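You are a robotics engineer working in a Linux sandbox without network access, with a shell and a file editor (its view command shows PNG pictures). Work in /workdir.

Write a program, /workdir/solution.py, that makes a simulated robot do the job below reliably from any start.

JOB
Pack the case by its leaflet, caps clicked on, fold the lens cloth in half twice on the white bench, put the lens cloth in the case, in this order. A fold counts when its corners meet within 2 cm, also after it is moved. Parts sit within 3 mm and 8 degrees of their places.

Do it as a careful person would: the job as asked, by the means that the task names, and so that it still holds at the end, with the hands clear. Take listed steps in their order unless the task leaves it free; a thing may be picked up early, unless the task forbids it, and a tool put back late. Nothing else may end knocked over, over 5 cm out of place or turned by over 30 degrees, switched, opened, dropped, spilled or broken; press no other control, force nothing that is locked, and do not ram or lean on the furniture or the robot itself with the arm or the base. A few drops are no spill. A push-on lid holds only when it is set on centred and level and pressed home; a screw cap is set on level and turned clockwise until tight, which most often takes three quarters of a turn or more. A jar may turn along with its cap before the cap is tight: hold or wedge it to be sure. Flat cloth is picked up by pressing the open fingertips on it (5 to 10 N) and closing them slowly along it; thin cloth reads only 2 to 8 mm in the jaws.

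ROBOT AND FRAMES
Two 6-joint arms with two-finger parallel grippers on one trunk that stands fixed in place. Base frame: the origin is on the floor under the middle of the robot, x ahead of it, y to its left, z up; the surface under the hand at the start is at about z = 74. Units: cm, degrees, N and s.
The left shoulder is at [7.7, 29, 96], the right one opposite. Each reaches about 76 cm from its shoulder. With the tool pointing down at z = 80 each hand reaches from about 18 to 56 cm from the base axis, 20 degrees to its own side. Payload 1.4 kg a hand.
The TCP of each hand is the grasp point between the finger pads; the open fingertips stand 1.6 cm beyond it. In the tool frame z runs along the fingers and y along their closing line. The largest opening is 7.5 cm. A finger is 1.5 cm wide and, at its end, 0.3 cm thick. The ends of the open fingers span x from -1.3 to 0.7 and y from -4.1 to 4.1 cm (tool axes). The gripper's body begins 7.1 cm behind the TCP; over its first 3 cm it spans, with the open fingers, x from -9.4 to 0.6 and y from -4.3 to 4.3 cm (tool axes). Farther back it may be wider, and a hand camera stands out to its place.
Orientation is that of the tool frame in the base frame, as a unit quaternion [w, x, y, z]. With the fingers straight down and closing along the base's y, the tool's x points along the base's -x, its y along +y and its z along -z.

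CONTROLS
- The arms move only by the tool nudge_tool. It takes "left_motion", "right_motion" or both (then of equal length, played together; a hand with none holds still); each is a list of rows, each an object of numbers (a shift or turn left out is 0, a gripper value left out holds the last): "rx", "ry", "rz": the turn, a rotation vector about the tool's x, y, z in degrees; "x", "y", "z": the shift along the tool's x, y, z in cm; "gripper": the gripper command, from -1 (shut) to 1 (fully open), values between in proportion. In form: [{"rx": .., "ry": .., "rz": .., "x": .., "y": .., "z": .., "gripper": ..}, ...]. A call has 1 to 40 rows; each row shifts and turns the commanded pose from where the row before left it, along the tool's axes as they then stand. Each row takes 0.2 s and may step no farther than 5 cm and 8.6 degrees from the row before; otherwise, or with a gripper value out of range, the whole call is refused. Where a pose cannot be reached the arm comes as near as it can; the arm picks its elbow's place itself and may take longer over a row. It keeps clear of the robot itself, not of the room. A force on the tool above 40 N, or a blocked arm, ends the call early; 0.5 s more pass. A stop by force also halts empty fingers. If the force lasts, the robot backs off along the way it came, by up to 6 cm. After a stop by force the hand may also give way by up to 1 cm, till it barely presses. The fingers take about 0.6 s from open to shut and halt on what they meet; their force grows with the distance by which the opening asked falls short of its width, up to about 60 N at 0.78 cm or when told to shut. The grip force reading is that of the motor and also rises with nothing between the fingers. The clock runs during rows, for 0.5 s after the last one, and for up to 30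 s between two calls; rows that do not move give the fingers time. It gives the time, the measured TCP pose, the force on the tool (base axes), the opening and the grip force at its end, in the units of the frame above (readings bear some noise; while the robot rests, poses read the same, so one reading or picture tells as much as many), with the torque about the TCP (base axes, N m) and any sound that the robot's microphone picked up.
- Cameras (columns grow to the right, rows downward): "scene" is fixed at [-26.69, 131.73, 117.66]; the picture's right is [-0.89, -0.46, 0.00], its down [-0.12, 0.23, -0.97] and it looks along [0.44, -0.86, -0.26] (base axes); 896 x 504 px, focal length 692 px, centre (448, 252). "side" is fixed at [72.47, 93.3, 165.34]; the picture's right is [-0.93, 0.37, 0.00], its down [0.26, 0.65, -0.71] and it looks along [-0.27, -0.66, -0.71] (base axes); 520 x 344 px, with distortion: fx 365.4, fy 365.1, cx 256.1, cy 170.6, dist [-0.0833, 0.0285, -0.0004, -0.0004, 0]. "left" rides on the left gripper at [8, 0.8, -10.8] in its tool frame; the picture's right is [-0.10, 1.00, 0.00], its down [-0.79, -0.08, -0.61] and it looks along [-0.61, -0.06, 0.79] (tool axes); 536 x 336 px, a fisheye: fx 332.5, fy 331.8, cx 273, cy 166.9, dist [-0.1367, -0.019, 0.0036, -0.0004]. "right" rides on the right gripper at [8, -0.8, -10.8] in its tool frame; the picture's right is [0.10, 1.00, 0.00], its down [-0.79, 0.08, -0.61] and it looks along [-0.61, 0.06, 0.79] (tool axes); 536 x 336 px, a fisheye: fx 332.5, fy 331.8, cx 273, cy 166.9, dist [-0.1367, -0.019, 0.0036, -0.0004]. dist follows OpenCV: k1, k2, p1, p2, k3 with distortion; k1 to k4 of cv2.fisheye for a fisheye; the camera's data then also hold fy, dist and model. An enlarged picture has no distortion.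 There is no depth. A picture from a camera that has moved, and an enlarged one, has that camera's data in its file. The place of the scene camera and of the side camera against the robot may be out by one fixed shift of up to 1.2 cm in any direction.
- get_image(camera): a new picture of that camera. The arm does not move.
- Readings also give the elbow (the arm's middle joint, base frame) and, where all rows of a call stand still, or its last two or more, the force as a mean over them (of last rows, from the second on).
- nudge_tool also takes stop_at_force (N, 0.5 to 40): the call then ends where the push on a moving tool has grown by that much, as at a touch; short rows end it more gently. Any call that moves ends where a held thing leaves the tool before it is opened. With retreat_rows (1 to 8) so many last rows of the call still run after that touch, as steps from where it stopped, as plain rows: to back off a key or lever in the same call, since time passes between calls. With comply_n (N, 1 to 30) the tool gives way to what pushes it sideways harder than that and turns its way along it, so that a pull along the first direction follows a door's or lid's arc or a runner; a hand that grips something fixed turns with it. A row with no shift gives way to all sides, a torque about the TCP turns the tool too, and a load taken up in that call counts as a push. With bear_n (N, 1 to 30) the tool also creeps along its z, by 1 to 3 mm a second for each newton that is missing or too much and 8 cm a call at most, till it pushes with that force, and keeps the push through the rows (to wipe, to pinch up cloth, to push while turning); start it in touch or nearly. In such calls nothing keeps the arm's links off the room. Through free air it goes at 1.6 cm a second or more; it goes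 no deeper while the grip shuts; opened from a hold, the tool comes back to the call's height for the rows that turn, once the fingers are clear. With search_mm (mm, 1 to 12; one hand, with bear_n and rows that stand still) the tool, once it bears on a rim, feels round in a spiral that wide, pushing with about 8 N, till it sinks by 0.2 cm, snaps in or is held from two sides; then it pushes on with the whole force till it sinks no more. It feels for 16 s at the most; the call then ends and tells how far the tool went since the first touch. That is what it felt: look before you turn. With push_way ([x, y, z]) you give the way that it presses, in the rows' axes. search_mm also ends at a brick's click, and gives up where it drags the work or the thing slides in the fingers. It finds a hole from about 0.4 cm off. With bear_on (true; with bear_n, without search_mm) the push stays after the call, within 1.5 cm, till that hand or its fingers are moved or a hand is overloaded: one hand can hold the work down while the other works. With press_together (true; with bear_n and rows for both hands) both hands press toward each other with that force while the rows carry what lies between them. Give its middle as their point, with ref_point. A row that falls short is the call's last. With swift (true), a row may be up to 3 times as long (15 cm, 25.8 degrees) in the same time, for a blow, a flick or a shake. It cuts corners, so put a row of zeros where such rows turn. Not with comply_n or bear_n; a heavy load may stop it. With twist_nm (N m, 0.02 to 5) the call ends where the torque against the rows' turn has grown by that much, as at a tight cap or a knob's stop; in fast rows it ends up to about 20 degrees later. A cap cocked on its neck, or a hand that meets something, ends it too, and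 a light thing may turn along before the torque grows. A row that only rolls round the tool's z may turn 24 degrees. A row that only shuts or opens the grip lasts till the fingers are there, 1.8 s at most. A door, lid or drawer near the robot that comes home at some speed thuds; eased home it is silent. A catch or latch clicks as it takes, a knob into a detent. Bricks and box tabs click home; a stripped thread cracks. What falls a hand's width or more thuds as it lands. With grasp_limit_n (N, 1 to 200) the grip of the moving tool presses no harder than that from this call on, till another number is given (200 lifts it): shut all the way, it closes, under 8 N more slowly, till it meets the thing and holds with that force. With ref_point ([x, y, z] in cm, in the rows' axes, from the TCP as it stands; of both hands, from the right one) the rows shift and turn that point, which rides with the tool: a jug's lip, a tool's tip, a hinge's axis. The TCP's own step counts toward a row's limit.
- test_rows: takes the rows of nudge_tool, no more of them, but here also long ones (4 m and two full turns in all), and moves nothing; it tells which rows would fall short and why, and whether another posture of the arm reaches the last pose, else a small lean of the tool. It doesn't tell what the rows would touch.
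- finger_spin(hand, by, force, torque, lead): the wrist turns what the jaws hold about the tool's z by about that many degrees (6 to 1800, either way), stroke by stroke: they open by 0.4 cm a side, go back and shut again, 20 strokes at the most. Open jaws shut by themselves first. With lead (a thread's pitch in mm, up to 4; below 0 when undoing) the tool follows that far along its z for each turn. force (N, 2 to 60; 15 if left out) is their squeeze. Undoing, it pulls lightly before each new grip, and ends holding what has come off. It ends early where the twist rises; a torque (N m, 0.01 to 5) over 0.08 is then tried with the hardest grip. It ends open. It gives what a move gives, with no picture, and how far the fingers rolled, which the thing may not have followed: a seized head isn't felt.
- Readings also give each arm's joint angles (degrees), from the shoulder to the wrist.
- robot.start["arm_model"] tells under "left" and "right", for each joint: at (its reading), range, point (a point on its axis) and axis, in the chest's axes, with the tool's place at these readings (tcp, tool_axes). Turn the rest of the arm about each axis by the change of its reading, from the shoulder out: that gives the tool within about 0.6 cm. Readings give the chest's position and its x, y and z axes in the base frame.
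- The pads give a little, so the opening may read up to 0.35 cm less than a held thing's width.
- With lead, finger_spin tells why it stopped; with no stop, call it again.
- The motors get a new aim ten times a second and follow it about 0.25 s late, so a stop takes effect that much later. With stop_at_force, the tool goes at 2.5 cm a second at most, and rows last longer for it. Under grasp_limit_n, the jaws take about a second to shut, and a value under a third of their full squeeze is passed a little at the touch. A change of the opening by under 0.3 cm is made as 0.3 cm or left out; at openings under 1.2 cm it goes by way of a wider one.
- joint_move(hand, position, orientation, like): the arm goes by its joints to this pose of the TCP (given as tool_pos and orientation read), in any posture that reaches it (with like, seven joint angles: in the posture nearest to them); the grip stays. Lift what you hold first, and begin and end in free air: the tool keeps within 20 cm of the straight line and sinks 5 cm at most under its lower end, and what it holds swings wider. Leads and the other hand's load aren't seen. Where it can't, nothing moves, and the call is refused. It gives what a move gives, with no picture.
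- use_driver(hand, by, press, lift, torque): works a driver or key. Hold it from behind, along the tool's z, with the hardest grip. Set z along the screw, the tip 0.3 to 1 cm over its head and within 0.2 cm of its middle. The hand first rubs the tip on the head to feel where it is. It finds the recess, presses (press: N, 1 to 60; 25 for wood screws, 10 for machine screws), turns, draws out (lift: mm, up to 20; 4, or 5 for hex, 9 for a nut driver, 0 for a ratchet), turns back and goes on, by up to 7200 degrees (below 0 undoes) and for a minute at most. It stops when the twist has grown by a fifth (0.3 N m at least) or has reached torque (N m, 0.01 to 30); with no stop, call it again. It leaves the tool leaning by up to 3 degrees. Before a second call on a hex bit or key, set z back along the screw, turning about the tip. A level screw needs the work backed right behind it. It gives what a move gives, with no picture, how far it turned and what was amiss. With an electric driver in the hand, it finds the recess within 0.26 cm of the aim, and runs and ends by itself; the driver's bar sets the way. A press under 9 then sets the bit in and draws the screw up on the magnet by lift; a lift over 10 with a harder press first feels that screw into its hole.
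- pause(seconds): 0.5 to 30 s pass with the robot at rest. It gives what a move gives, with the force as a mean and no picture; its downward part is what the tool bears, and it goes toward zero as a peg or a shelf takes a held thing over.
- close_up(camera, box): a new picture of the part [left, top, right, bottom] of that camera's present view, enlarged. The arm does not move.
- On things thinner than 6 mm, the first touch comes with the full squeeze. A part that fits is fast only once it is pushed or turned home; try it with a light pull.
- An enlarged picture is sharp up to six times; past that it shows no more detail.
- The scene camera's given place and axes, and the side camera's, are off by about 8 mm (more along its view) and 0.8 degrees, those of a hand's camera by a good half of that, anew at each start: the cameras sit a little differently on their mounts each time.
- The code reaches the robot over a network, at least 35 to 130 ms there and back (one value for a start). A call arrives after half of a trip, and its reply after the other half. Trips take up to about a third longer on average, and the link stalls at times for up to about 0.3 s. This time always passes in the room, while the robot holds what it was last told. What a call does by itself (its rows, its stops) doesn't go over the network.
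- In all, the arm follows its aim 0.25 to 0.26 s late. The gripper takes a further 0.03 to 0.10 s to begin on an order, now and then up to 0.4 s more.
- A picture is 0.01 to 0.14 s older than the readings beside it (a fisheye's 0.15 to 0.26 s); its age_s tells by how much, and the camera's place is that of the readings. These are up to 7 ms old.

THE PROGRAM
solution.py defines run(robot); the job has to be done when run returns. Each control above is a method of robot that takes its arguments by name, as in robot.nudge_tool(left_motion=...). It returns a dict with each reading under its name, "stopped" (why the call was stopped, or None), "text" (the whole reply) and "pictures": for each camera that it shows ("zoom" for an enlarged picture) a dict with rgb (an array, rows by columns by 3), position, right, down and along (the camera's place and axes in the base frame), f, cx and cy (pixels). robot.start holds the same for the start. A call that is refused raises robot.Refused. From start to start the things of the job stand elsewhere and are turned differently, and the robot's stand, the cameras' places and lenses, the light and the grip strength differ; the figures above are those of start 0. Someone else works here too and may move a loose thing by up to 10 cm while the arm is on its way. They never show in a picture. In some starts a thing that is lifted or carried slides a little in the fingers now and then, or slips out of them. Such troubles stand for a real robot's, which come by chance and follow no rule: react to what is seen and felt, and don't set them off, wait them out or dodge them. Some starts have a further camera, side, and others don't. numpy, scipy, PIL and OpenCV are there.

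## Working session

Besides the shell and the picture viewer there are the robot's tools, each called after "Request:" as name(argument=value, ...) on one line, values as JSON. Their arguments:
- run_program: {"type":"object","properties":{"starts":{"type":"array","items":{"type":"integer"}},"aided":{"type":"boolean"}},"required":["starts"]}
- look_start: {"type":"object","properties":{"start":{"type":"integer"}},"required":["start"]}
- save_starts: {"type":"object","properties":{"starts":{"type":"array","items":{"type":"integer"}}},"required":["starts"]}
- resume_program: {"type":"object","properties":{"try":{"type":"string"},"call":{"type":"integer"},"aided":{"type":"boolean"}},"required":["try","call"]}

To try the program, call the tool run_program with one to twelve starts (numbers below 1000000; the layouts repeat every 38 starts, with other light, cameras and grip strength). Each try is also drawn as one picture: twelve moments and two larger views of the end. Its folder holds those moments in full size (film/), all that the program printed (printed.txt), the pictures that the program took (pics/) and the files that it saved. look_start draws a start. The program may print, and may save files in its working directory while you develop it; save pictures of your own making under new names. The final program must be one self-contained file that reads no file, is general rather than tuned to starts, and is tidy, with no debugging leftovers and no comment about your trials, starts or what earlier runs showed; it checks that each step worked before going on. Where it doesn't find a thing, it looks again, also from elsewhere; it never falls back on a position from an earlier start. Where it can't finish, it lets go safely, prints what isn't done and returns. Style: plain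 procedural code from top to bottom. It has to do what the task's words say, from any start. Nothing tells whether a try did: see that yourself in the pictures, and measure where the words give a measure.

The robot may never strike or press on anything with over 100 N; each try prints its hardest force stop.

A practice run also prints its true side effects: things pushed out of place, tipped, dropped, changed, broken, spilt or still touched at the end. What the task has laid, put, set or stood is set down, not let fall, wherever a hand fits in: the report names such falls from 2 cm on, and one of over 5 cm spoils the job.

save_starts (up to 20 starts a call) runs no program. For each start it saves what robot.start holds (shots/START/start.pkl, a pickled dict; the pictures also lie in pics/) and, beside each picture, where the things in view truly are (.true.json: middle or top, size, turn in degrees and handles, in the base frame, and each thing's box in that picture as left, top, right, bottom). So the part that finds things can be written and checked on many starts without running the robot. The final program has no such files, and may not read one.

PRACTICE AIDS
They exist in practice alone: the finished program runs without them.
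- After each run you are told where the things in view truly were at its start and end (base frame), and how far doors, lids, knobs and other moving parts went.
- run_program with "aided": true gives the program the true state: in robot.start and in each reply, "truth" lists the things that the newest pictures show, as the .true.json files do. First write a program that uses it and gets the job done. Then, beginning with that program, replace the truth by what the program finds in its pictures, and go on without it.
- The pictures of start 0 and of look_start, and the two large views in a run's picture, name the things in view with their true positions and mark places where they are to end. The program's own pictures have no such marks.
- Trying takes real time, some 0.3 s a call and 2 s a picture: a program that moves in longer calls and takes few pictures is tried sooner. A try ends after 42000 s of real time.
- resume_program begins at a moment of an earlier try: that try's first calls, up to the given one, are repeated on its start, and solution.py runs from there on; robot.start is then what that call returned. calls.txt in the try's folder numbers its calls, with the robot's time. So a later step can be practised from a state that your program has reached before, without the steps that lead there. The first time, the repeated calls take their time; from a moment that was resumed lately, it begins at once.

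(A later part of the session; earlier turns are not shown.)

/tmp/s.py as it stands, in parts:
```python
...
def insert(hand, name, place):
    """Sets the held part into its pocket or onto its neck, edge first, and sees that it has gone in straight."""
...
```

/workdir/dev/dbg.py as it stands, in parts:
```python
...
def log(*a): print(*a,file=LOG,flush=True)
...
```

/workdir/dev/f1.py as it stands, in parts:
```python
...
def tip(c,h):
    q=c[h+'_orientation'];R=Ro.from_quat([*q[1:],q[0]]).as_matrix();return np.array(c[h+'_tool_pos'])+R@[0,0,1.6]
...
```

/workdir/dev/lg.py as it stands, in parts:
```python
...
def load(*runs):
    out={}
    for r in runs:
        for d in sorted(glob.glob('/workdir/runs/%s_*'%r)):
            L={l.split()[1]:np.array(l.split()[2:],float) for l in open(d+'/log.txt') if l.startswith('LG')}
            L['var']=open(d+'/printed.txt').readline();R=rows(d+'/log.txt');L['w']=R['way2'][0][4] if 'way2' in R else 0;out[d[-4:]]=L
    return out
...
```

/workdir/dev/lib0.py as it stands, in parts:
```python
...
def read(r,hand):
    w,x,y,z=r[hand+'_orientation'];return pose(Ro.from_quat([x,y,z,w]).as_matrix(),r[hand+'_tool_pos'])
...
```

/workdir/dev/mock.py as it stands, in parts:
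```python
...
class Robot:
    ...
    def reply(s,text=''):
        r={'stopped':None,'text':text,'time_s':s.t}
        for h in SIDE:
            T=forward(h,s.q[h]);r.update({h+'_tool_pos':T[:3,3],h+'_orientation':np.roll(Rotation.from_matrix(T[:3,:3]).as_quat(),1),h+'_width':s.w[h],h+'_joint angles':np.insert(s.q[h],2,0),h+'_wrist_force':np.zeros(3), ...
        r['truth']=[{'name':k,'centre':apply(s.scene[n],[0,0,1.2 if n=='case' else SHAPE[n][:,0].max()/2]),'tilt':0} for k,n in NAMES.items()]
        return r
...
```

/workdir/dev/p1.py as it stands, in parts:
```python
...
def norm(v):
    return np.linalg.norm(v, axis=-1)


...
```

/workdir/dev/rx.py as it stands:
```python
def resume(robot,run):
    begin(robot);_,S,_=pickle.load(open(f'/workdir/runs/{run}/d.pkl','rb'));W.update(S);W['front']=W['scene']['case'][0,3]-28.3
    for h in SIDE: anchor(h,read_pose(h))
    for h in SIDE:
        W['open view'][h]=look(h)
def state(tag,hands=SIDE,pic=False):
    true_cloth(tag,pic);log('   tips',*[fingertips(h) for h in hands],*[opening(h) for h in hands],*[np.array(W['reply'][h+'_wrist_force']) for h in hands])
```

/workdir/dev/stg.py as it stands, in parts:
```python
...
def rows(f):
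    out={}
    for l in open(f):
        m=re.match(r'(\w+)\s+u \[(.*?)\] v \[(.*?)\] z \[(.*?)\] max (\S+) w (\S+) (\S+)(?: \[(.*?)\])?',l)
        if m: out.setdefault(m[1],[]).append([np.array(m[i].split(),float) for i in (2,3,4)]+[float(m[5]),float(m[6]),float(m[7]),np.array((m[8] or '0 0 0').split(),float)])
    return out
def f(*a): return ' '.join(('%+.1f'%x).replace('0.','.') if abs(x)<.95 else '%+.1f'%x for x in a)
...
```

```bash
cd /workdir/dev; python3 stg.py 119 | cut -c1-220; for s in 4310 4316 4322 4315; do echo == $s; grep -A200 "STAGE FLAT" ../runs/119_start$s/log.txt | cut -c1-190 | head -42; done
```

```text
119:4310 |st -.3 +1.9 n +.3 |sh -.9 +2.9 z 0.8 1.6 w 0.23 0.36 |wa -.9 +3.1 |rel 03 -.4 +3.0 12 +1.1 -.4 P -.7 +2.3 z 1.2 0.3 = 4.3 > 3.8
119:4312 |st +.2 +.0 n -.4 |sh +.2 -.1 z 0.4 0.0 w 0.46 0.42 |wa +.2 +.0 |rel 03 +.5 +.2 12 +.6 -.5 P +.2 +.2 z 1.0 1.3 = 1.3 > 2.1
119:4315 |st +.2 +.8 n +.0 |sh +.1 +.8 z 0.7 0.0 w 0.41 0.34 |wa +.4 +.9 |rel 03 +.6 +.9 12 +1.3 +.5 P -.6 +1.5 z 1.2 1.7 = 2.5 > 1.9
119:4316 |st -.3 -.1 n -1.2 |sh -1.5 +1.9 z 0.5 0.3 w 0.21 0.24 |wa -1.6 +1.8 |rel 03 -1.2 +1.8 12 +2.2 -2.3 P +.6 +2.0 z 1.1 1.0 = 4.4 > 2.8
119:4319
119:4320 |st +.5 +.4 n -.1 |sh +.4 +.4 z 0.4 0.0 w 0.51 0.42 |wa +.4 +.4 |rel 03 +.8 +.5 12 +.8 -.3 P +.3 -.1 z 1.1 1.3 = 1.5 > 1.6
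119:4321 |st +.2 +.2 n -.6 |sh +.0 +.2 z 0.5 0.1 w 0.48 0.38 |wa +.0 +.2 |rel 03 +.1 +.1 12 +.1 -.5 P -.4 -.5 z 1.0 1.2 = 1.2 > 1.5
119:4322 |st +.2 +.8 n +.2 |sh -.7 +2.3 z 0.7 0.1 w 0.47 0.40 |wa -1.0 +2.2 |rel 03 +.0 +2.3 12 +1.7 -.2 P -.2 +1.9 z 0.9 1.5 = 3.6 > 3.6
119:4324 |st +.1 +.5 n -.5 |sh +.1 +.6 z 0.6 0.0 w 0.42 0.39 |wa +.0 +.6 |rel 03 +.4 +.7 12 +.3 -.6 P -.1 +0.9 z 1.1 1.3 = 2.0 > 2.0
119:4325 |st -.1 +.0 n -.3 |sh -.2 +.2 z 1.0 1.3 w 0.35 0.29 |wa -.3 +.4 |rel 03 -.3 +.4 12 +.5 -.3 P +.6 +.3 z 1.5 1.6 = 1.7 > 3.2
119:4326 |st +.3 +.0 n -.2 |sh +.3 +.0 z 0.3 0.0 w 0.44 0.41 |wa +.3 +.0 |rel 03 +.5 +.1 12 +.5 -.5 P +.9 -.0 z 0.8 1.3 = 1.6 > 3.0
119:4327 |st +.3 +.0 n -.2 |sh +.3 +.1 z 0.4 0.2 w 0.44 0.21 |wa +.2 +.1 |rel 03 +.3 +.2 12 +.2 -.4 P +.7 -.8 z 1.1 1.2 = 1.6 > 2.0
== 4310
STAGE FLAT call 455 535.5 1218 (array([43.26, 19.11]), 94.35697507858276, 27.559152603149414, 28.556262969970703)
cost lay down the folded cloth 0.5
cost look at the cloth 0.5
aim right [60.09  7.15] [31.05  4.74] -0.12191424348410608
cost look at the cloth 0.5
aim left [55.36 33.82] [27.71 31.94] 0.25737424336178183
fold [44.16  4.95] 20 [ 0. 25.  0.] [ 0. 15.  0.]
aim again ['left']
STAGE STRIP call 505 656.4 1535 (array([43.05,  9.44]), 105.94539546966553, 13.648137092590332, 28.757801055908203)
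strip   u [27.8 -0.3  0.  28.1] v [ 1.1  0.3  0.  -0.8] z [0.1 0.1 0.1 0.1] max 28.5 w 7.5 7.46 [ 17.3 -13.5  16.7] 505
cost fold the strip 0.3
aim leans [ 0. 35.  0.] [ 0. 40.  0.]
cost look at the cloth 0.7
aim right [31.1  -1.07] [31.14  0.24]
cost look at the cloth 0.7
aim left [27.35 12.05] [27.87 12.62]
landed2 u [27.8 -0.3  0.  28.1] v [ 1.1  0.3  0.  -0.8] z [0.1 0.1 0.1 0.1] max 28.5 w 5.88 5.85 [ 0.1 -2.1 -0.1] 521
shut2   u [26.9  3.1  3.2 27.8] v [ 2.1 -0.4 -1.1 -0.8] z [0.1 0.8 1.6 0.1] max 24.7 w 0.23 0.36 [ 2.8 -2.3 -0.1] 527
aim behind 0.0
lifted2 u [27.   4.   4.1 27.9] v [ 2.  -0.2 -1.  -1. ] z [0.1 4.8 5.6 0.1] max 24.4 w 0.23 0.36 [ 3.8 -2.1  3.9] 529
way2    u [13.7  0.1  0.2 14.6] v [ 3.9 -0.2 -0.9  0.8] z [ 0.1 11.2 12.   0.1] max 18.8 w 0.23 0.36 [-0.2 -2.2 10.3] 533
aim far [41.84 18.69] [40.03 19.94] 2.9
aim far [40.03 19.94] [39.76 20.33] 2.9
aim far [39.76 20.33] [39.97 20.34] 2.9
aim far [39.97 20.34] None 2.9
laid2   u [13.8 10.3 10.6 14.6] v [3.7 3.5 2.8 0.8] z [0.1 1.9 2.6 0.1] max 5.3 w 0.23 0.36 [9.9 1.6 0.8] 546
free2   u [13.8 13.2 12.1 14.6] v [3.8 4.1 4.  0.8] z [0.1 1.7 1.1 0.1] max 4.1 w 3.5 3.48 [9.6 2.  5.5] 551
borne2  u [13.8 13.2 12.2 14.6] v [3.8 4.1 4.  0.8] z [0.1 1.7 1.1 0.1] max 4.1 w 1.2 1.17 [ 7.2  1.6 -0.2] 566
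stroked2 u [13.4 13.4 12.2 14.1] v [3.5 4.2 4.3 0.5] z [0.1 1.2 0.4 0.1] max 4.3 w 7.17 7.21 [9.8 1.7 6.9] 568
rel2    u [14.6 14.6 13.5 15. ] v [ 2.8  3.4  3.8 -0.2] z [0.1 1.2 0.3 0.1] max 4.3 w 1.22 7.21 [7.9 1.1 7.1] 578
STAGE PACKET call 585 779.9 1827 (array([36.79, 10.44]), 103.7069616317749, 14.730358123779297, 14.17350959777832)
cost bring the cloth to the case 0.1
drag right [32.42  3.24] 238.7069616317749 [58.71 25.  ] 27 70
nipped  u [1.1 1.1 0.  1.6] v [-0.9 -0.3  0.  -3.8] z [0.1 1.3 0.5 0.1] max 4.1 w 7.48 0.49 [-10.6 -12.8   0.4] 598
dragged u [1.3 1.1 0.  2. ] v [-0.7 -0.4  0.  -3.5] z [0.1 1.4 0.6 0.1] max 4.1 w 7.48 0.28 [-10.6 -12.9   1.8] 599
dragged u [1.4 1.2 0.  2. ] v [-0.8 -0.4  0.  -3.6] z [0.1 1.3 0.6 0.1] max 4.1 w 7.48 0.28 [-10.4 -12.7   1.5] 600
dragged u [1.5 1.2 0.  2.1] v [-0.7 -0.3  0.  -3.5] z [0.1 1.4 0.6 0.1] max 4.1 w 7.48 0.28 [-10.5 -12.8   1.6] 601
dragged u [1.5 1.2 0.  2.2] v [-0.7 -0.3  0.  -3.5] z [0.1 1.4 0.6 0.1] max 4.2 w 7.48 0.28 [-10.5 -12.8   1.6] 602
dragged u [1.5 1.2 0.  2.2] v [-0.7 -0.3  0.  -3.5] z [0.1 1.4 0.6 0.1] max 4.2 w 7.48 0.28 [-10.5 -12.8   1.2] 603
left    u [1.6 1.2 0.  2.3] v [-0.6 -0.2  0.  -3.4] z [0.1 1.2 0.5 0.1] max 4.1 w 7.48 4.59 [-10.3 -12.6   6.7] 606
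aim bay [-21.03   2.43] (314.1185989379883, 14.744505882263184, 13.678532600402832)
cost bring the cloth to the case -2.0
== 4316
STAGE FLAT call 496 590.5 1306 (array([45.65, 17.35]), 103.24052047729492, 28.115602493286133, 28.35895538330078)
cost lay down the folded cloth 0.6
cost look at the cloth 0.5
aim right [63.    7.51] [35.02  0.87] -0.16995414178622256
cost look at the cloth 0.5
aim left [54.94 33.88] [27.88 28.12] 0.18132442576958363
fold [47.5   9.21] 0 [-12.  25.   0.] [ 0. 15.  0.]
aim again ['right']
STAGE STRIP call 544 718.2 1646 (array([47.51, 15.07]), 89.42127990722656, 13.920982360839844, 27.127382278442383)
strip   u [27.8 -0.3  0.  28.1] v [-0.6 -1.2  0.  -0.5] z [0.2 0.2 0.1 0.1] max 28.4 w 7.49 7.49 [14.8 -2.9 16. ] 544
cost fold the strip 0.4
aim leans [ 0. 35.  0.] [ 0. 40.  0.]
cost look at the cloth 0.7
aim right [33.87  8.25] [33.67  8.  ]
cost look at the cloth 0.9
aim left [34.01 22.17] [33.37 22.38]
landed2 u [27.8 -0.3  0.  28.1] v [-0.6 -1.2  0.  -0.5] z [0.2 0.2 0.1 0.1] max 28.4 w 5.88 5.88 [ 0.5 -1.2 -0.2] 562
shut2   u [26.   2.7  2.7 27.5] v [ 1.  -2.  -0.7 -0.9] z [0.1 0.5 0.3 0.1] max 24.8 w 0.21 0.24 [ 3.  -1.7 -0.2] 568
aim behind 0.0
lifted2 u [26.   3.2  3.3 27.5] v [ 1.  -2.  -0.7 -0.9] z [0.1 4.4 4.1 0.1] max 24.7 w 0.21 0.24 [ 3.7 -1.6  3.6] 570
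way2    u [12.6 -1.2 -1.3 14.2] v [ 2.4 -1.9 -0.5  0.6] z [ 0.1 10.7 10.5  0.1] max 18.9 w 0.21 0.24 [-0.6 -1.5 10.1] 574
aim far [48.17 24.43] [47.27 25.09] 3.1
aim far [47.27 25.09] [47.27 25.39] 3.1
aim far [47.27 25.39] [47.67 25.38] 3.1
aim far [47.67 25.38] None 3.1
laid2   u [13.3 11.  11.  14.6] v [2.  0.9 2.2 0.4] z [0.1 1.7 1.5 0.1] max 4.3 w 0.21 0.24 [11.3  1.1  0.8] 588
free2   u [13.3 14.5 13.3 14.6] v [2.1 1.1 2.7 0.5] z [0.1 2.1 2.3 0.1] max 3.4 w 3.5 3.53 [10.9  1.2  5.4] 593
borne2  u [13.3 15.2 13.5 14.6] v [2.3 1.3 3.2 0.6] z [0.2 1.4 2.  0.1] max 3.4 w 1.19 1.23 [ 8.   1.2 -0.2] 607
stroked2 u [12.8 15.1 12.8 14.1] v [2.4 2.5 4.7 0.7] z [0.1 1.1 1.  0. ] max 4.3 w 7.14 7.17 [10.4  1.1  6.6] 609
rel2    u [13.4 15.7 13.5 14.6] v [2.2 2.2 4.5 0.4] z [0.1 1.1 1.  0. ] max 4.4 w 1.23 7.17 [8.7 0.9 7. ] 620
STAGE PACKET call 627 847.2 1956 (array([42.76, 17.45]), 96.34019184112549, 15.678218841552734, 14.297826766967773)
cost bring the cloth to the case 0.1
drag right [37.25 10.57] 231.3401918411255 [51.34 25.  ] 32 74
nipped  u [-0.1  2.1  0.   1. ] v [-2.6 -2.5  0.  -4.5] z [0.1 1.1 0.9 0. ] max 4.7 w 7.49 0.21 [-10.  -13.2   0.4] 644
dragged u [0.  2.3 0.  1.1] v [-2.6 -2.4  0.  -4.6] z [0.1 1.1 1.  0.1] max 4.8 w 7.49 0.21 [-10.  -13.2   1.6] 645
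dragged u [-0.1  2.1  0.   1. ] v [-2.6 -2.4  0.  -4.5] z [0.1 1.1 0.9 0.1] max 4.7 w 7.49 0.21 [-10.2 -13.4   1.5] 646
dragged u [-0.1  2.1  0.   0.9] v [-2.6 -2.5  0.  -4.6] z [0.1 1.2 1.  0.1] max 4.7 w 7.49 0.21 [-10.3 -13.4   1.5] 647
dragged u [-0.   2.1  0.   1. ] v [-2.6 -2.5  0.  -4.5] z [0.1 1.2 1.  0. ] max 4.7 w 7.49 0.21 [-10.3 -13.5   1.8] 648
dragged u [-0.   2.2  0.   1. ] v [-2.5 -2.4  0.  -4.4] z [0.1 1.2 1.  0. ] max 4.7 w 7.49 0.21 [-10.3 -13.4   1.5] 649
dragged u [0.1 2.2 0.  1.1] v [-2.6 -2.4  0.  -4.5] z [0.1 1.2 1.  0. ] max 4.8 w 7.49 0.21 [-10.3 -13.5   1.5] 650
left    u [-0.   2.2  0.   1. ] v [-2.5 -2.4  0.  -4.5] z [0.1 1.2 1.  0.1] max 4.7 w 7.49 4.34 [-10.5 -13.6   7.5] 653
aim bay [-20.7    0.67] (313.2642936706543, 16.205764770507812, 14.481645584106445)
== 4322
STAGE FLAT call 445 523.5 1195 (array([36.78, 14.9 ]), 97.9801139831543, 27.994731903076172, 28.806884765625)
cost lay down the folded cloth 0.7
cost look at the cloth 0.5
aim right [53.25  3.33] [25.05 -0.79] -0.4780204862075453
cost look at the cloth 0.5
aim left [47.85 30.3 ] [19.95 26.56] 0.5568725184781257
fold [43.93  9.39] 20 [ 0. 25.  0.] [ 0. 15.  0.]
STAGE STRIP call 483 635.9 1458 (array([41.86, 14.9 ]), 109.3741397857666, 14.145598411560059, 28.329877853393555)
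strip   u [28.3  0.1  0.  28.1] v [ 0.5  0.2  0.  -0.3] z [0.2 0.1 0.1 0.1] max 28.3 w 7.5 7.47 [ 14.6 -12.5  16.9] 483
cost fold the strip 0.5
aim leans [ 0. 35.  0.] [ 0. 40.  0.]
cost look at the cloth 0.7
aim right [30.84  3.53] [30.83  4.17]
cost look at the cloth 0.9
aim left [26.15 16.88] [26.32 16.83]
landed2 u [28.3  0.1  0.  28.1] v [ 0.5  0.2  0.  -0.3] z [0.2 0.1 0.1 0.1] max 28.3 w 5.87 5.83 [ 0.2 -2.2 -0. ] 500
shut2   u [27.   2.4  3.  27.7] v [ 2.  -0.4 -0.4 -0.3] z [0.1 0.7 0.1 0.1] max 25.3 w 0.47 0.4 [ 2.6 -2.5 -0. ] 506
aim behind 0.0
lifted2 u [27.   3.5  4.1 27.7] v [ 2.  -0.3 -0.3 -0.3] z [0.1 4.8 4.2 0.1] max 24.7 w 0.46 0.4 [ 3.7 -2.6  4. ] 508
way2    u [13.4 -0.7 -0.1 14.4] v [ 4.1 -0.1 -0.2  1.9] z [ 0.1 10.9 10.3  0.1] max 18.6 w 0.46 0.4 [-0.2 -2.5 10.1] 512
aim far [39.81 24.23] None 3.0
aim far [39.81 24.23] [38.24 25.53] 3.0
aim far [38.24 25.53] [38.35 25.67] 3.0
aim far [38.35 25.67] None 3.0
laid2   u [13.8 10.6 11.3 14.6] v [4.  3.9 3.9 1.8] z [0.1 1.4 0.9 0.1] max 4.6 w 0.46 0.4 [10.8  1.5  0.5] 524
free2   u [13.8 13.9 11.4 14.6] v [4.  4.7 4.1 1.8] z [0.1 1.3 1.8 0.1] max 4.2 w 3.46 3.53 [11.4  1.3  5.2] 529
borne2  u [14.2 14.2 12.  14.8] v [3.7 4.4 3.9 1.5] z [0.1 1.3 1.8 0.1] max 4.1 w 1.16 1.23 [ 8.   1.2 -0. ] 539
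stroked2 u [13.8 14.2 12.5 14.4] v [3.6 4.5 4.3 1.4] z [0.1 0.9 1.5 0.1] max 3.8 w 7.24 7.18 [10.8  1.1  7. ] 541
rel2    u [17.1 17.7 16.  17.1] v [ 1.5  2.1  2.3 -0.8] z [0.1 0.9 1.5 0.1] max 3.6 w 1.18 7.18 [8.9 1.1 7.3] 551
STAGE PACKET call 558 749.7 1772 (array([37.29, 15.1 ]), 104.03624439239502, 14.5978422164917, 14.415940284729004)
cost bring the cloth to the case 0.2
drag left [32.94  7.85] 239.03624439239502 [-120.96   15.  ] 28 75
nipped  u [1.3 1.8 0.  1.4] v [-0.9 -0.1  0.  -3. ] z [0.1 0.9 1.4 0.1] max 3.5 w 0.17 7.49 [-11.3 -13.4  -0.1] 570
dragged u [1.2 1.7 0.  1.3] v [-0.8 -0.2  0.  -3.1] z [0.1 0.9 1.5 0.1] max 3.6 w 0.17 7.49 [-11.  -13.    1.7] 571
dragged u [1.1 1.7 0.  1.2] v [-0.9 -0.2  0.  -3.1] z [0.1 0.9 1.4 0.1] max 3.6 w 0.17 7.49 [-11.1 -13.2   1.7] 572
dragged u [1.1 1.7 0.  1.1] v [-0.9 -0.3  0.  -3.1] z [0.1 0.9 1.4 0.1] max 3.6 w 0.17 7.49 [-10.5 -12.6   1.5] 573
dragged u [1.2 1.7 0.  1.2] v [-0.9 -0.1  0.  -3.1] z [0.1 0.9 1.5 0.1] max 3.6 w 0.17 7.49 [-11.  -13.    1.7] 574
dragged u [1.2 1.8 0.  1.3] v [-0.9 -0.3  0.  -3.1] z [0.1 0.9 1.5 0.1] max 3.7 w 0.17 7.49 [-11.3 -13.4   1.9] 575
left    u [1.2 1.8 0.  1.3] v [-0.9 -0.2  0.  -3.2] z [0.1 0.9 1.4 0.1] max 3.7 w 4.56 7.49 [-11.2 -13.4   7.4] 578
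aim bay [-19.48  10.55] (302.9694061279297, 14.856392860412598, 14.062782287597656)
cost bring the cloth to the case -1.9
drag right [ 26.66 -28.67] 257.9694061279297 [-102.03   15.  ] 49 49
== 4315
STAGE FLAT call 469 582.8 1298 (array([43.64, 24.13]), 97.5238208770752, 27.69851303100586, 28.292415618896484)
cost lay down the folded cloth 0.9
cost look at the cloth 0.7
aim right [60.64 12.97] [31.68  9.38] 0.03053745151453938
cost look at the cloth 0.5
aim left [55.22 39.94] [27.44 36.46] -0.0751741977596805
fold [43.63 14.01] 20 [ 0. 35.  0.] [ 0. 15.  0.]
STAGE STRIP call 508 704.1 1612 (array([41.31, 19.63]), 110.42233276367188, 14.10551929473877, 28.2349910736084)
strip   u [28.4  0.2  0.  28.2] v [ 0.4  0.   0.  -0.4] z [0.2 0.1 0.1 0.1] max 28.4 w 7.5 7.45 [ 13.9 -12.2  16.6] 508
cost fold the strip 0.6
aim leans [ 0. 35.  0.] [ 0. 40.  0.]
cost look at the cloth 0.7
aim right [30.54  8.1 ] [30.32  8.97]
cost look at the cloth 0.9
aim left [25.62 21.31] [25.78 21.59]
landed2 u [28.4  0.2  0.  28.2] v [ 0.4  0.   0.  -0.4] z [0.2 0.1 0.1 0.1] max 28.4 w 5.88 5.84 [ 0.  -1.9 -0.1] 529
shut2   u [27.8  2.3  2.8 27.7] v [ 0.4 -0.3 -0.5 -0.4] z [0.2 0.7 0.  0.1] max 25.5 w 0.41 0.34 [ 2.  -2.1 -0.1] 535
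aim behind 0.0
lifted2 u [28.   3.2  3.8 27.7] v [ 0.4 -0.2 -0.4 -0.4] z [0.2 5.  4.3 0.1] max 25.2 w 0.4 0.33 [ 3.  -2.   4.1] 537
way2    u [14.4 -1.  -0.5 14. ] v [ 2.2  0.1 -0.3  1.3] z [ 0.2 11.  10.2  0.1] max 18.9 w 0.4 0.33 [-1.1 -2.  10.1] 541
aim far [39.06 28.88] [38.29 28.65] 2.8
aim far [38.29 28.65] [38.23 28.68] 2.8
aim far [38.23 28.68] [38.5  28.67] 2.8
aim far [38.5  28.67] None 2.8
laid2   u [14.9 10.8 11.3 14.3] v [2.5 1.9 1.7 1.5] z [0.2 1.8 1.  0.1] max 4.5 w 0.4 0.34 [10.6  0.   0.8] 555
free2   u [14.9 13.7 10.5 14.4] v [2.5 3.3 2.4 1.4] z [0.2 1.3 1.6 0.1] max 4.6 w 3.46 3.51 [10.4  0.2  5.7] 560
borne2  u [15.1 14.2 11.2 14.6] v [2.5 3.3 2.7 1.4] z [0.1 1.4 1.4 0.1] max 4.2 w 1.16 1.21 [ 7.7 -0.1 -0.2] 574
stroked2 u [14.6 14.  12.5 14.1] v [2.3 3.5 2.8 1.2] z [0.2 1.2 1.8 0.1] max 2.8 w 7.2 7.17 [10.2 -0.3  6.8] 576
rel2    u [17.3 17.  15.7 16.7] v [ 0.7  2.   1.5 -0.2] z [0.2 1.2 1.7 0.1] max 2.5 w 1.19 7.17 [ 8.1 -0.3  7.1] 586
STAGE PACKET call 593 826.1 1939 (array([39.08, 19.04]), 113.42869186401367, 14.899642944335938, 15.10609245300293)
cost bring the cloth to the case 0.6
drag left [35.84 10.85] 248.42869186401367 [-111.57   15.  ] 35 77
   ! 600 stopped in row 12 (left hand): the held thing left the tool; the commanded pose is now the measured one stopped in row 12 (left hand): the held thing left the tool; the commanded po
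nipped  u [1.4 1.1 0.  0.6] v [-0.9  0.5  0.  -1.7] z [0.2 1.1 1.7 0.1] max 2.4 w 0.19 7.47 [-11.5 -12.8  -0.3] 606
dragged u [1.3 1.  0.  0.6] v [-0.9  0.4  0.  -1.7] z [0.2 1.1 1.6 0.1] max 2.3 w 0.18 7.47 [-11.2 -12.5   1.7] 607
dragged u [1.2 1.  0.  0.6] v [-1.   0.4  0.  -1.7] z [0.2 1.2 1.7 0.1] max 2.4 w 0.18 7.47 [-11.5 -12.7   1.5] 608
dragged u [1.2 0.8 0.  0.5] v [-1.1  0.3  0.  -1.8] z [0.2 1.1 1.7 0.1] max 2.4 w 0.18 7.47 [-11.3 -12.6   1.5] 609
dragged u [1.2 0.9 0.  0.6] v [-1.1  0.3  0.  -1.8] z [0.2 1.1 1.7 0.1] max 2.5 w 0.19 7.47 [-11.2 -12.5   1.4] 610
dragged u [1.2 0.9 0.  0.5] v [-1.1  0.3  0.  -1.9] z [0.2 1.1 1.7 0.1] max 2.5 w 0.19 7.47 [-11.3 -12.6   1.5] 611
dragged u [1.2 0.9 0.  0.6] v [-1.   0.3  0.  -1.8] z [0.2 1.1 1.7 0.1] max 2.5 w 0.19 7.47 [-11.6 -12.9   1.8] 612
dragged u [1.1 0.9 0.  0.5] v [-1.   0.4  0.  -1.8] z [0.2 1.1 1.7 0.1] max 2.5 w 0.18 7.47 [-11.7 -12.9   1.5] 613
left    u [1.3 1.1 0.  0.7] v [-1.1  0.3  0.  -1.8] z [0.2 1.1 1.7 0.1] max 2.5 w 4.55 7.47 [-11.4 -12.8   6.7] 616
```

```bash
cd /workdir/dev; cut -c1-220 ../runs/119_start4319/log.txt | tail -40; echo; grep -B200 "STAGE PACKED" ../runs/119_start4326/log.txt | cut -c1-160 | tail -50
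```

```text
  held c450 v178 n3 0.95 [-0.34 -0.29  1.99] [0. 3.] err [ 0.01  0.04 -0.06] tilt 2 grip [ 0.1 -0.2 -0.3]
  held c459 v182 n3 0.98 [-0.38 -0.07  1.87] [-1.  3.] err [-0.02 -0.   -0.09] tilt 3 grip [ 0.1 -0.2 -0.4]
    tap 462 [-0.02  0.14  1.28] 1.4 3
    rub 463 [-0.3  -0.11  0.  ] 0.1 4
  held c468 v186 n3 0.94 [ 0.05 -0.01  0.21] [-1.  1.] err [ 0.08 -0.02 -0.04] tilt 1 grip [ 0.1 -0.3 -0.6]
  IN -0.21
  seat v190 swab tube 0.95 [-0.02 -0.01  0.03 -0.17  0.12] err [-0.03 -0.05 -0.02] 0
475 587.0 PLAN tin cap left pitch 35.0 z 1.9 [-50.  35.] [-40.  35.] 
  fit v191 0.97 318 [ 0.23 -0.08  0.05]
  fit v193 0.90 392 [-0.03  0.03 -0.04]
  held c494 v198 n3 0.93 [ 0.12 -0.15  2.82] [-0. -1.] err [ 0.01 -0.   -0.27] tilt 0 grip [ 0.  -0.1  1.7]
  held c504 v202 n3 0.87 [-0.21 -0.09  1.26] [-0. -2.] err [ 0.    0.07 -0.18] tilt 2 grip [-0.1  0.   1.4]
    tap 506 [ 0.14 -0.04  0.59] 0.8 4
    rub 507 [-0.3  -0.17  0.16] 0.4 8
  held c512 v206 n3 0.92 [0.02 0.04 0.17] [-1. -5.] err [ 0.01  0.01 -0.27] tilt 4 grip [-0.1  0.1  5.7]
  IN -0.17
   ! 514 None heard: snap
  clicked tin cap 12 heard: snap
  seat v210 tin cap 0.93 [ 0.02  0.01 -0.01 -0.08  0.37] err [ 0.01  0.05 -0.15] 0
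  TROUBLE <run_path>.Trouble: no hand can bring the swab cap to its place
  search swab cap 0.79 0.95 76 [ 0.  -0.   1.  42.3 -4.8 73.8]
  search swab cap 0.5 0.33 129 [ 0.1  1.   0.  42.1 -5.8 75.4]
  search swab cap 0.45 0.43 138 [-0.4  0.9  0.1 42.5 -5.4 75.2]
  search swab cap 0.45 0.47 105 [ 0.1 -1.  -0.  42.2 -4.3 75.2]
  search swab cap 0.44 0.32 125 [ 0.1  1.   0.  42.1 -5.7 75.3]
  search swab cap 0.44 0.34 125 [ 0.5 -0.8 -0.  41.9 -4.3 75.3]
  TROUBLE <run_path>.Trouble: no hand can bring the swab cap to its place
  search swab cap 0.8 0.94 142 [-0.  -0.   1.  42.3 -4.8 73.7]
  TROUBLE <run_path>.Trouble: no hand can bring the swab cap to its place
  search swab cap 0.76 0.96 77 [ 0.  -0.   1.  42.3 -4.7 73.8]
  search swab cap 0.42 0.45 136 [-0.5  0.9 -0.  42.5 -5.4 75.2]
  search swab cap 0.41 0.45 131 [ 0.4 -0.9 -0.1 41.9 -4.2 75.3]
  search swab cap 0.41 0.44 109 [-0.2  1.   0.  42.4 -5.6 75.2]
  search swab cap 0.38 0.45 125 [ 0.2 -1.  -0.  42.1 -4.3 75.2]
  search swab cap 0.35 0.3 82 [ 0.6  0.8 -0.  42.1 -5.  75.3]
  TROUBLE <run_path>.Trouble: no hand can bring the swab cap to its place
  TROUBLE <run_path>.Trouble: the swab cap does not get into its place
END 540 738.6 1509
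PACK [('swab cap', [-26.5, -2.9], -6.5, 0), ('cleaner cap', [-22.1, 9.6], -6.7, 0)]
end     u [-35.1 -27.4   0.   -7.7] v [19.8 -7.3  0.  27. ] z [0.1 0.1 0.1 0.1] max 40.3 w 7.48 7.51 [-45.6  28.6  27. ] 540

    rub 938 [-0.52  0.05  0.47] 0.7 3
  held c943 v350 n3 0.95 [ 0.14 -0.11  0.92] [ 0. -1.] err [ 0.09  0.09 -0.32] tilt 1 grip [-0.1  0.4  0.5]
  IN -0.92
  held c957 v354 n3 0.96 [-0.24  0.03  1.43] [ 0. -2.] err [ 0.08  0.01 -0.34] tilt 3 grip [-0.2  0.4  0.4]
    tap 966 [ 0.01 -0.22  1.06] 1.3 5
    rub 967 [-0.59 -0.2   0.52] 0.8 4
  held c972 v358 n3 0.93 [ 0.17 -0.48  0.8 ] [ 0. -1.] err [ 0.02  0.04 -0.35] tilt 2 grip [-0.1  0.4  0.3]
  IN -0.8
  held c985 v362 n3 0.93 [-0.23  0.21  1.39] [ 0. -2.] err [-0.    0.06 -0.36] tilt 3 grip [-0.2  0.4  0.2]
    tap 993 [ 0.17 -0.11  1.16] 1.4 6
    rub 994 [-0.55 -0.12  0.49] 0.8 4
  held c999 v366 n3 0.94 [ 0.19 -0.18  0.77] [0. 0.] err [ 0.06  0.04 -0.25] tilt 2 grip [-0.1  0.4 -1.3]
  IN -0.77
  TROUBLE <run_path>.Trouble: the cleaner cap does not go in
cost set the cleaner cap down 0.5
  held c1006 v370 n3 0.86 [0.13 0.28 2.41] [0. 0.] err [-0.16 -0.07 -0.22] tilt 2 grip [-0.1  0.3 -0.7]
1013 1094.8 PLAN cleaner cap right pitch 50.0 z 2.7 [30. 50.] [20. 50.] 
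  fit v371 0.85 249 [ 0.28 -0.   -0.05]
  fit v373 0.96 257 [ 0.07  0.01 -0.02]
  held c1033 v378 n3 0.98 [0.13 0.14 4.76] [-1. -1.] err [-0.02  0.04 -0.18] tilt 1 grip [0.1 0.1 0.9]
  held c1043 v382 n3 0.94 [-0.18 -0.08  1.35] [ 1. -3.] err [ 0.03  0.09 -0.31] tilt 3 grip [0.1 0.2 0.1]
    tap 1047 [-0.04 -0.19  1.38] 1.6 5
    rub 1048 [-0.52 -0.1   0.57] 0.8 4
  held c1053 v386 n3 0.99 [ 0.21 -0.42  0.83] [ 1. -1.] err [ 0.04  0.01 -0.22] tilt 2 grip [ 0.1  0.3 -0.6]
  IN -0.83
  held c1063 v390 n3 0.87 [-0.2   0.05  1.36] [ 1. -2.] err [ 0.11 -0.06 -0.17] tilt 3 grip [ 0.2  0.1 -1.2]
    tap 1068 [0.03 0.   1.19] 1.4 7
    rub 1069 [-0.5   0.02  0.49] 0.7 5
  held c1074 v394 n3 0.98 [ 0.29 -0.19  0.91] [ 0. -2.] err [ 0.03  0.05 -0.23] tilt 3 grip [ 0.1  0.3 -1.3]
  IN -0.92
  held c1083 v398 n3 0.9 [-0.45  0.28  1.4 ] [ 0. -2.] err [ 0.04  0.11 -0.23] tilt 5 grip [ 0.2  0.2 -1.4]
  held c1088 v402 n3 0.92 [-0.32  0.03  1.47] [-0. -2.] err [ 0.06  0.07 -0.29] tilt 5 grip [ 0.1  0.1 -1.9]
    tap 1091 [0.01 0.01 0.56] 0.9 4
    rub 1092 [-0.38  0.06 -0.06] 0.2 7
  held c1097 v406 n3 0.93 [ 0.19 -0.15  0.75] [ 1. -1.] err [ 0.06  0.09 -0.43] tilt 5 grip [ 0.2  0.1 -2.4]
  IN -0.75
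  held c1105 v410 n3 0.95 [-0.09  0.01  1.6 ] [ 0. -4.] err [-0.02  0.03 -0.26] tilt 8 grip [-0.1  0.2 -2.3]
    tap 1106 [-0.    0.07  1.38] 1.6 8
    rub 1107 [-0.51  0.12  0.28] 0.7 8
  held c1112 v414 n3 0.98 [-0.03 -0.06  0.63] [0. 1.] err [ 0.04  0.15 -0.26] tilt 6 grip [ 0.2  0.2 -4.1]
  IN -0.63
  held c1121 v418 n3 0.91 [0.05 0.01 1.6 ] [ 0. -1.] err [ 0.06  0.09 -0.27] tilt 10 grip [ 0.2  0.1 -5.4]
  held c1127 v422 n3 0.96 [-0.12  0.18  1.56] [ 0. -2.] err [ 0.14  0.07 -0.28] tilt 12 grip [ 0.3  0.  -6.2]
    tap 1138 [0.07 0.11 0.14] 0.4 10
  held c1143 v426 n3 0.94 [-0.02 -0.01  0.24] [0. 1.] err [ 0.2   0.15 -0.4 ] tilt 10 grip [ 0.3  0.  -7.6]
  IN -0.24
   ! 1147 None heard: snap
  clicked cleaner cap 20 heard: snap
  seat v430 cleaner cap 0.86 [ 0.08  0.02 -0.04  0.58 -1.52] err [-0.04  0.09 -0.31] 0
STAGE PACKED call 1154 1240.9 2576 None
```

```bash
cd /workdir/dev; grep -n "def dump" -A8 dbg.py cx.py rx.py y0.py y4.py | head -30; grep -n "CALLS.append" -B6 -A3 dbg.py cx.py rx.py y0.py y4.py | head -40; ls ../runs/119_start4322 | head -30; cat f2.py; for r in $(seq 96 119); do python3 - $r <<'EOF'
import sys
sys.path.insert(0,'/workdir/dev')
from stg import *
r=sys.argv[1];o=[]
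for d in sorted(glob.glob('/workdir/runs/%03d_*'%int(r))):
    try: R=rows(d+'/log.txt');a=R['strip'][0];b=R['shut2'][0]
    except Exception: continue
    o.append((b[1][0]-b[1][3])-(a[1][0]-a[1][3]))
if o: print(r,f(*o))
EOF
done
```

```text
dbg.py:21:def dump():
dbg.py-22-    pickle.dump((VIEWS,{k:W[k] for k in W if k in('scene','offset','mount','drift','cloth','front','whites','clicked','lost','sag')},CALLS),open('d.pkl','wb'))
dbg.py-8-    W.update({'robot':robot,'reply':robot.start,'scene':{},'offset':{h:np.zeros(6) for h in SIDE},'drift':{h:np.zeros(3) for h in SIDE},'mount':{h:np.eye(4) for h in SIDE},'command':{},'sag':{h:np.zeros(6) for h in SIDE},'squeeze':{h:200 for h in SIDE},'heard':'','whites':{h:[] for h in SIDE},'open view':{},'active':None,'lost':{},'missed':[],'clicked':set(),'cloth':[],'front':20})
dbg.py-9-def pack_view(v):
dbg.py-10-    v={k:a for k,a in v.items() if k not in('free','hulls')};v['image']=cv2.imencode('.jpg',(v['image']*v['white']).round().astype(np.uint8),[cv2.IMWRITE_JPEG_QUALITY,96,cv2.IMWRITE_JPEG_SAMPLING_FACTOR,cv2.IMWRITE_JPEG_SAMPLING_FACTOR_444])[1];return v
dbg.py-11-def who(k=2): return sys._getframe(k).f_code.co_name
dbg.py-12-_make_view=make_view
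dbg.py-13-def make_view(*a):
dbg.py:14:    v=_make_view(*a);v['id']=len(VIEWS);v['scene']=dict(W['scene']);v['n']=len(CALLS);VIEWS.append(pack_view(v));CALLS.append(None);return v
dbg.py-15-_call=call
dbg.py-16-def call(tool_name,**a):
dbg.py:17:    r=_call(tool_name,**a);CALLS.append({k:v for k,v in r.items() if k not in('pictures','truth')})
dbg.py-18-    extra=[l for l in r['text'].split('\n') if l.strip() and not l.startswith(('left_','right_','chest','time_s','left joints allow','right joints allow','stops so far'))]
dbg.py-19-    if r['stopped'] or extra: log('   !',len(CALLS),r['stopped'],' '.join(extra)[:200])
dbg.py-20-    return r
calls.txt
d.pkl
film
film.png
log.txt
pics
printed.txt
solution.py
z00_lifted2.png
z01_laid2.png
z02_free2.png
z03_rel2.png
from f1 import *
import glob,re
for r in sys.argv[1:]:
  for d in sorted(glob.glob('/workdir/runs/%s_*'%r)):
    try: C=pickle.load(open(d+'/d.pkl','rb'))[2]
    except Exception: continue
    P=open(d+'/printed.txt').read();m=re.search(r'gap (\S+) (\S+) shear (\S+) (\S+)',P)
    I=[i for i,c in enumerate(C) if c and c.get('by','').startswith('gather pinch')]
    J=[i for i,c in enumerate(C) if c and c.get('by','').startswith('follow move_line')]
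    if not I or not J: continue
    i0=I[0];i1=[i for i in I if i<J[0]][-1];j=J[0]
    def rel(i):
        c=C[i];L,R=tip(c,'left'),tip(c,'right');k=c.get('corners')
        if k is None: return np.zeros((4,2))
        k0=C[i0-1].get('corners',k);a=(k0[3]-k0[0])[:2];a/=np.linalg.norm(a);M=np.array([[-a[1],a[0]],a]);return (k[:,:2]-k0[:,:2])@M.T
    A,B=rel(i0),rel(i1)
    print(d.split('/')[-1].replace('_start',':'),'w',*['%.2f/%.2f'%(C[i]['left_width'],C[i]['right_width']) for i in(i1,j-1,j)],'L',A[[0,3],1],B[[0,3],1],'R',B[[1,2],1],m and 'g %s n %s s %s'%(m[1],m[2],m[3]),P.split('\n')[0][:40] if r=='116' else '')
96 +.1 +.0 +.3 +.0 -.0 +.0 +.0 -.1 +.2
97 +.2 +.2 +.1 -.1 +.3 -.1 +.0
100 +.1 +.7 +.0 +.1 +.0 +.3
101 +.3 +.2 -.1 +.2 +1.4 +.1 -.1 +.4
102 +.2 +.2 +1.0 +.5 +3.5 +.5 +.0 +.0 -.1
103 +.7 +.2 +.2 +.0 -.1 +.1 +.0 +.0 +.1
104 -.1 +.1 -.2 +.0 +.3 +.0 +.2 +.0 -.1 +.0
106 +.8 +2.5 -.0 +.0 +1.5 +.2 -.0 +1.0 +.5 +.2
107 +.1 -.1 +.8 +.1 +.1 -.1 +.0 +.1 +.3 -.1 +.3 +.3
108 -.2 -.0 +.2 +.1 +.0 +.0 +.0 +.2 +.1 +.0 +.0 +.7
109 -.1 +.0 +.1 +.7 +.1 +.1 -.1 -.0 +.0 +1.8 +.0 +.1
110 +.3 +.1 +.0 +.0 +.0 +.3 +.0 +.1 +.1 +.0 +.1 +.9
112 +.0 +.1 +.0 -.1 +.3 +.1 +.5 -.1 +1.7 +.4 +.1 +.0
113 +.1 -.1 +.2 -.1 -.2 +1.1 +.2 +.7 +.0 +.0 +.2 +.2
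117 -.4 +.1 +.1 +.4 +.0 +.0 +.2 +.0 +.8 +.1 +.2 +.1
118 +.2 +.0 +.1 +.1 +.4 +.0 +.1 +.1 +.2 +.0 +.1 +1.2
119 +1.0 -.1 +.0 +2.0 +.0 -.0 +1.5 +.1 +.2 +.0 +.1
```

```bash
cd /workdir/dev; cat f1.py | head -20; grep -n "'by'" *.py | grep -v "^f[0-9]" | head -3; cat > sa.py <<'EOF'
from f1 import *
import glob,re
from stg import rows
out=[]
for r in sys.argv[1:]:
  for d in sorted(glob.glob('/workdir/runs/%s_*'%r)):
    try: C=pickle.load(open(d+'/d.pkl','rb'))[2];R=rows(d+'/log.txt');a=R['landed2'][0];b=R['shut2'][0]
    except Exception: continue
    I=[i for i,c in enumerate(C) if c and c.get('by','').startswith('gather pinch scoop')]
    if not I: continue
    i0=I[0];p=[i for i in range(i0) if C[i]][-1]
    k=[c['corners'] for c in C[:i0] if c and 'corners' in c][-1]
    u=(k[0]+k[3]-k[1]-k[2]);u[2]=0;u/=np.linalg.norm(u);v=np.array([-u[1],u[0],0])
    m=re.search(r'leans \[(.*?)\] \[(.*?)\]',open(d+'/log.txt').read())
    row=dict(n=d.split('/')[-1].replace('_start',':'),dv=(b[1][0]-b[1][3])-(a[1][0]-a[1][3]),du0=b[0][0]-a[0][0],du3=b[0][3]-a[0][3],leans=m and (m[1],m[2]),w=(b[4],b[5]),g=a[1][0]-a[1][3],nn=a[1][1]-a[1][2])
    for h in('left','right'):
        row[h]=np.r_[(tip(C[p],h)-k[2])@u,(tip(C[p],h)-k[2])@v,(tip(C[i0],h)-tip(C[p],h))@u,C[i0][h+'_width'],C[p][h+'_wrist_force'][2],C[i0][h+'_wrist_force'][2]]
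    k1=C[i0].get('corners');row['mid']=None if k1 is None else ((k1[0]-k[0])@u).round(1)
    row['stop']=bool(C[i0]['stopped'])
    out.append(row)
np.set_printoptions(precision=1,suppress=True,linewidth=200)
for o in sorted(out,key=lambda o:-o['dv']): print(o['n'],'dv %.1f du %.1f %.1f'%(o['dv'],o['du0'],o['du3']),o['mid'],o['stop']*'S',o['left'],o['right'],o['w'],'g %.1f n %.1f'%(o['g'],o['nn']),o['leans'] and [' '.join(x.replace('.','').split()[:2]) for x in o['leans']])
EOF
python3 sa.py 109 110 112 113 117 118 119 | awk 'NR<=16 || NR%3==0'
```

```text
import pickle,sys,numpy as np
from scipy.spatial.transform import Rotation as Ro
np.set_printoptions(precision=1,suppress=True,linewidth=200,floatmode='fixed')
def tip(c,h):
    q=c[h+'_orientation'];R=Ro.from_quat([*q[1:],q[0]]).as_matrix();return np.array(c[h+'_tool_pos'])+R@[0,0,1.6]
def show(d,a,b):
    C=pickle.load(open('/workdir/runs/%s/d.pkl'%d,'rb'))[2]
    for i,c in enumerate(C):
        if c and a<=i<=b and 'left_width' in c:
            L,R=tip(c,'left'),tip(c,'right');k=c.get('corners');u=(L-R)[:2];u/=np.linalg.norm(u);M=np.array([[u[0],u[1],0],[u[1],-u[0],0],[0,0,1]])
            print(i,c.get('by','')[:14].ljust(14),'w %.2f %.2f'%(c['left_width'],c['right_width']),'z %.1f %.1f sp %.1f'%(L[2]-74,R[2]-74,np.linalg.norm(L-R)),*([] if k is None else [M@(k[j]-(L if j in(0,3) else R)) for j in (0,3,1,2)]),'STOP' if c['stopped'] else '')
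if __name__=='__main__': show(sys.argv[1],int(sys.argv[2]),int(sys.argv[3]))
t81.py:7:    print(i,c['by'][:13],'q',q.round(1),'lead',(qc-q).round(1),'sag',c['sag'][hand].round(1)[1:4],'p',tool_now(hand)[:3,3],*([c['true'][sys.argv[5]][0]] if sys.argv[5] in c['true'] else []))
t92.py:4:    k=[i for i,c in enumerate(C) if c and c.get('by')=='press bear_down'][2:4]
t92.py:7:        if c and (i in k or i+1 in k): print(i,c.get('by'),c['left_wrist_force'],c['left_tool_pos'],c['right_wrist_force'],c['right_tool_pos'])
```

```bash
cd /workdir/dev; python3 - <<'EOF'
import pickle
C=pickle.load(open('/workdir/runs/119_start4322/d.pkl','rb'))[2]
for i in range(483,510):
    c=C[i]
    print(i,c and (c.get('by'),c.get('left_width'),'corners' in c,c.get('stopped')))
print(C[501].keys())
EOF
grep -n "by=" dbg.py cx.py rx.py y0.py y4.py
```

```text
483 ('follow travel', 7.5, True, None)
484 ('follow travel', 7.5, True, None)
485 None
486 ('follow glide', 7.5, True, None)
487 ('follow travel', 4.01, True, None)
488 None
489 ('follow glide', 4.01, True, None)
490 ('follow glide', 4.01, True, None)
491 ('settle land', 4.01, True, None)
492 ('settle land', 4.01, True, None)
493 ('follow glide', 4.01, True, None)
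494 ('press bear_down', 4.01, True, None)
495 ('follow glide', 5.91, True, None)
496 ('settle land', 5.91, True, None)
497 ('settle land', 5.91, True, None)
498 ('follow glide', 5.89, True, None)
499 ('press bear_down', 5.87, True, None)
500 ('gather pinch', 1.35, True, None)
501 ('press pinch', 1.35, True, None)
502 ('press pinch', 1.35, True, None)
503 ('gather pinch', 0.47, True, None)
504 ('press pinch', 0.47, True, None)
505 ('press pinch', 0.47, True, None)
506 ('follow glide_all', 0.46, True, None)
507 None
508 None
509 None
dict_keys(['stopped', 'text', 'time_s', 'left_tool_pos', 'left_orientation', 'left_wrist_force', 'left_moment', 'left_width', 'left_gripper_force', 'left_joint angles', 'left_elbow', 'right_tool_pos', 'right_orientation', 'right_wrist_force', 'right_moment', 'right_width', 'right_gripper_force', 'right_joint angles', 'right_elbow', "right joints allow a turn about the tool's z of", 'chest position', 'chest axes', 'true', 'sag', 'corners', 'command', 'by'])
```

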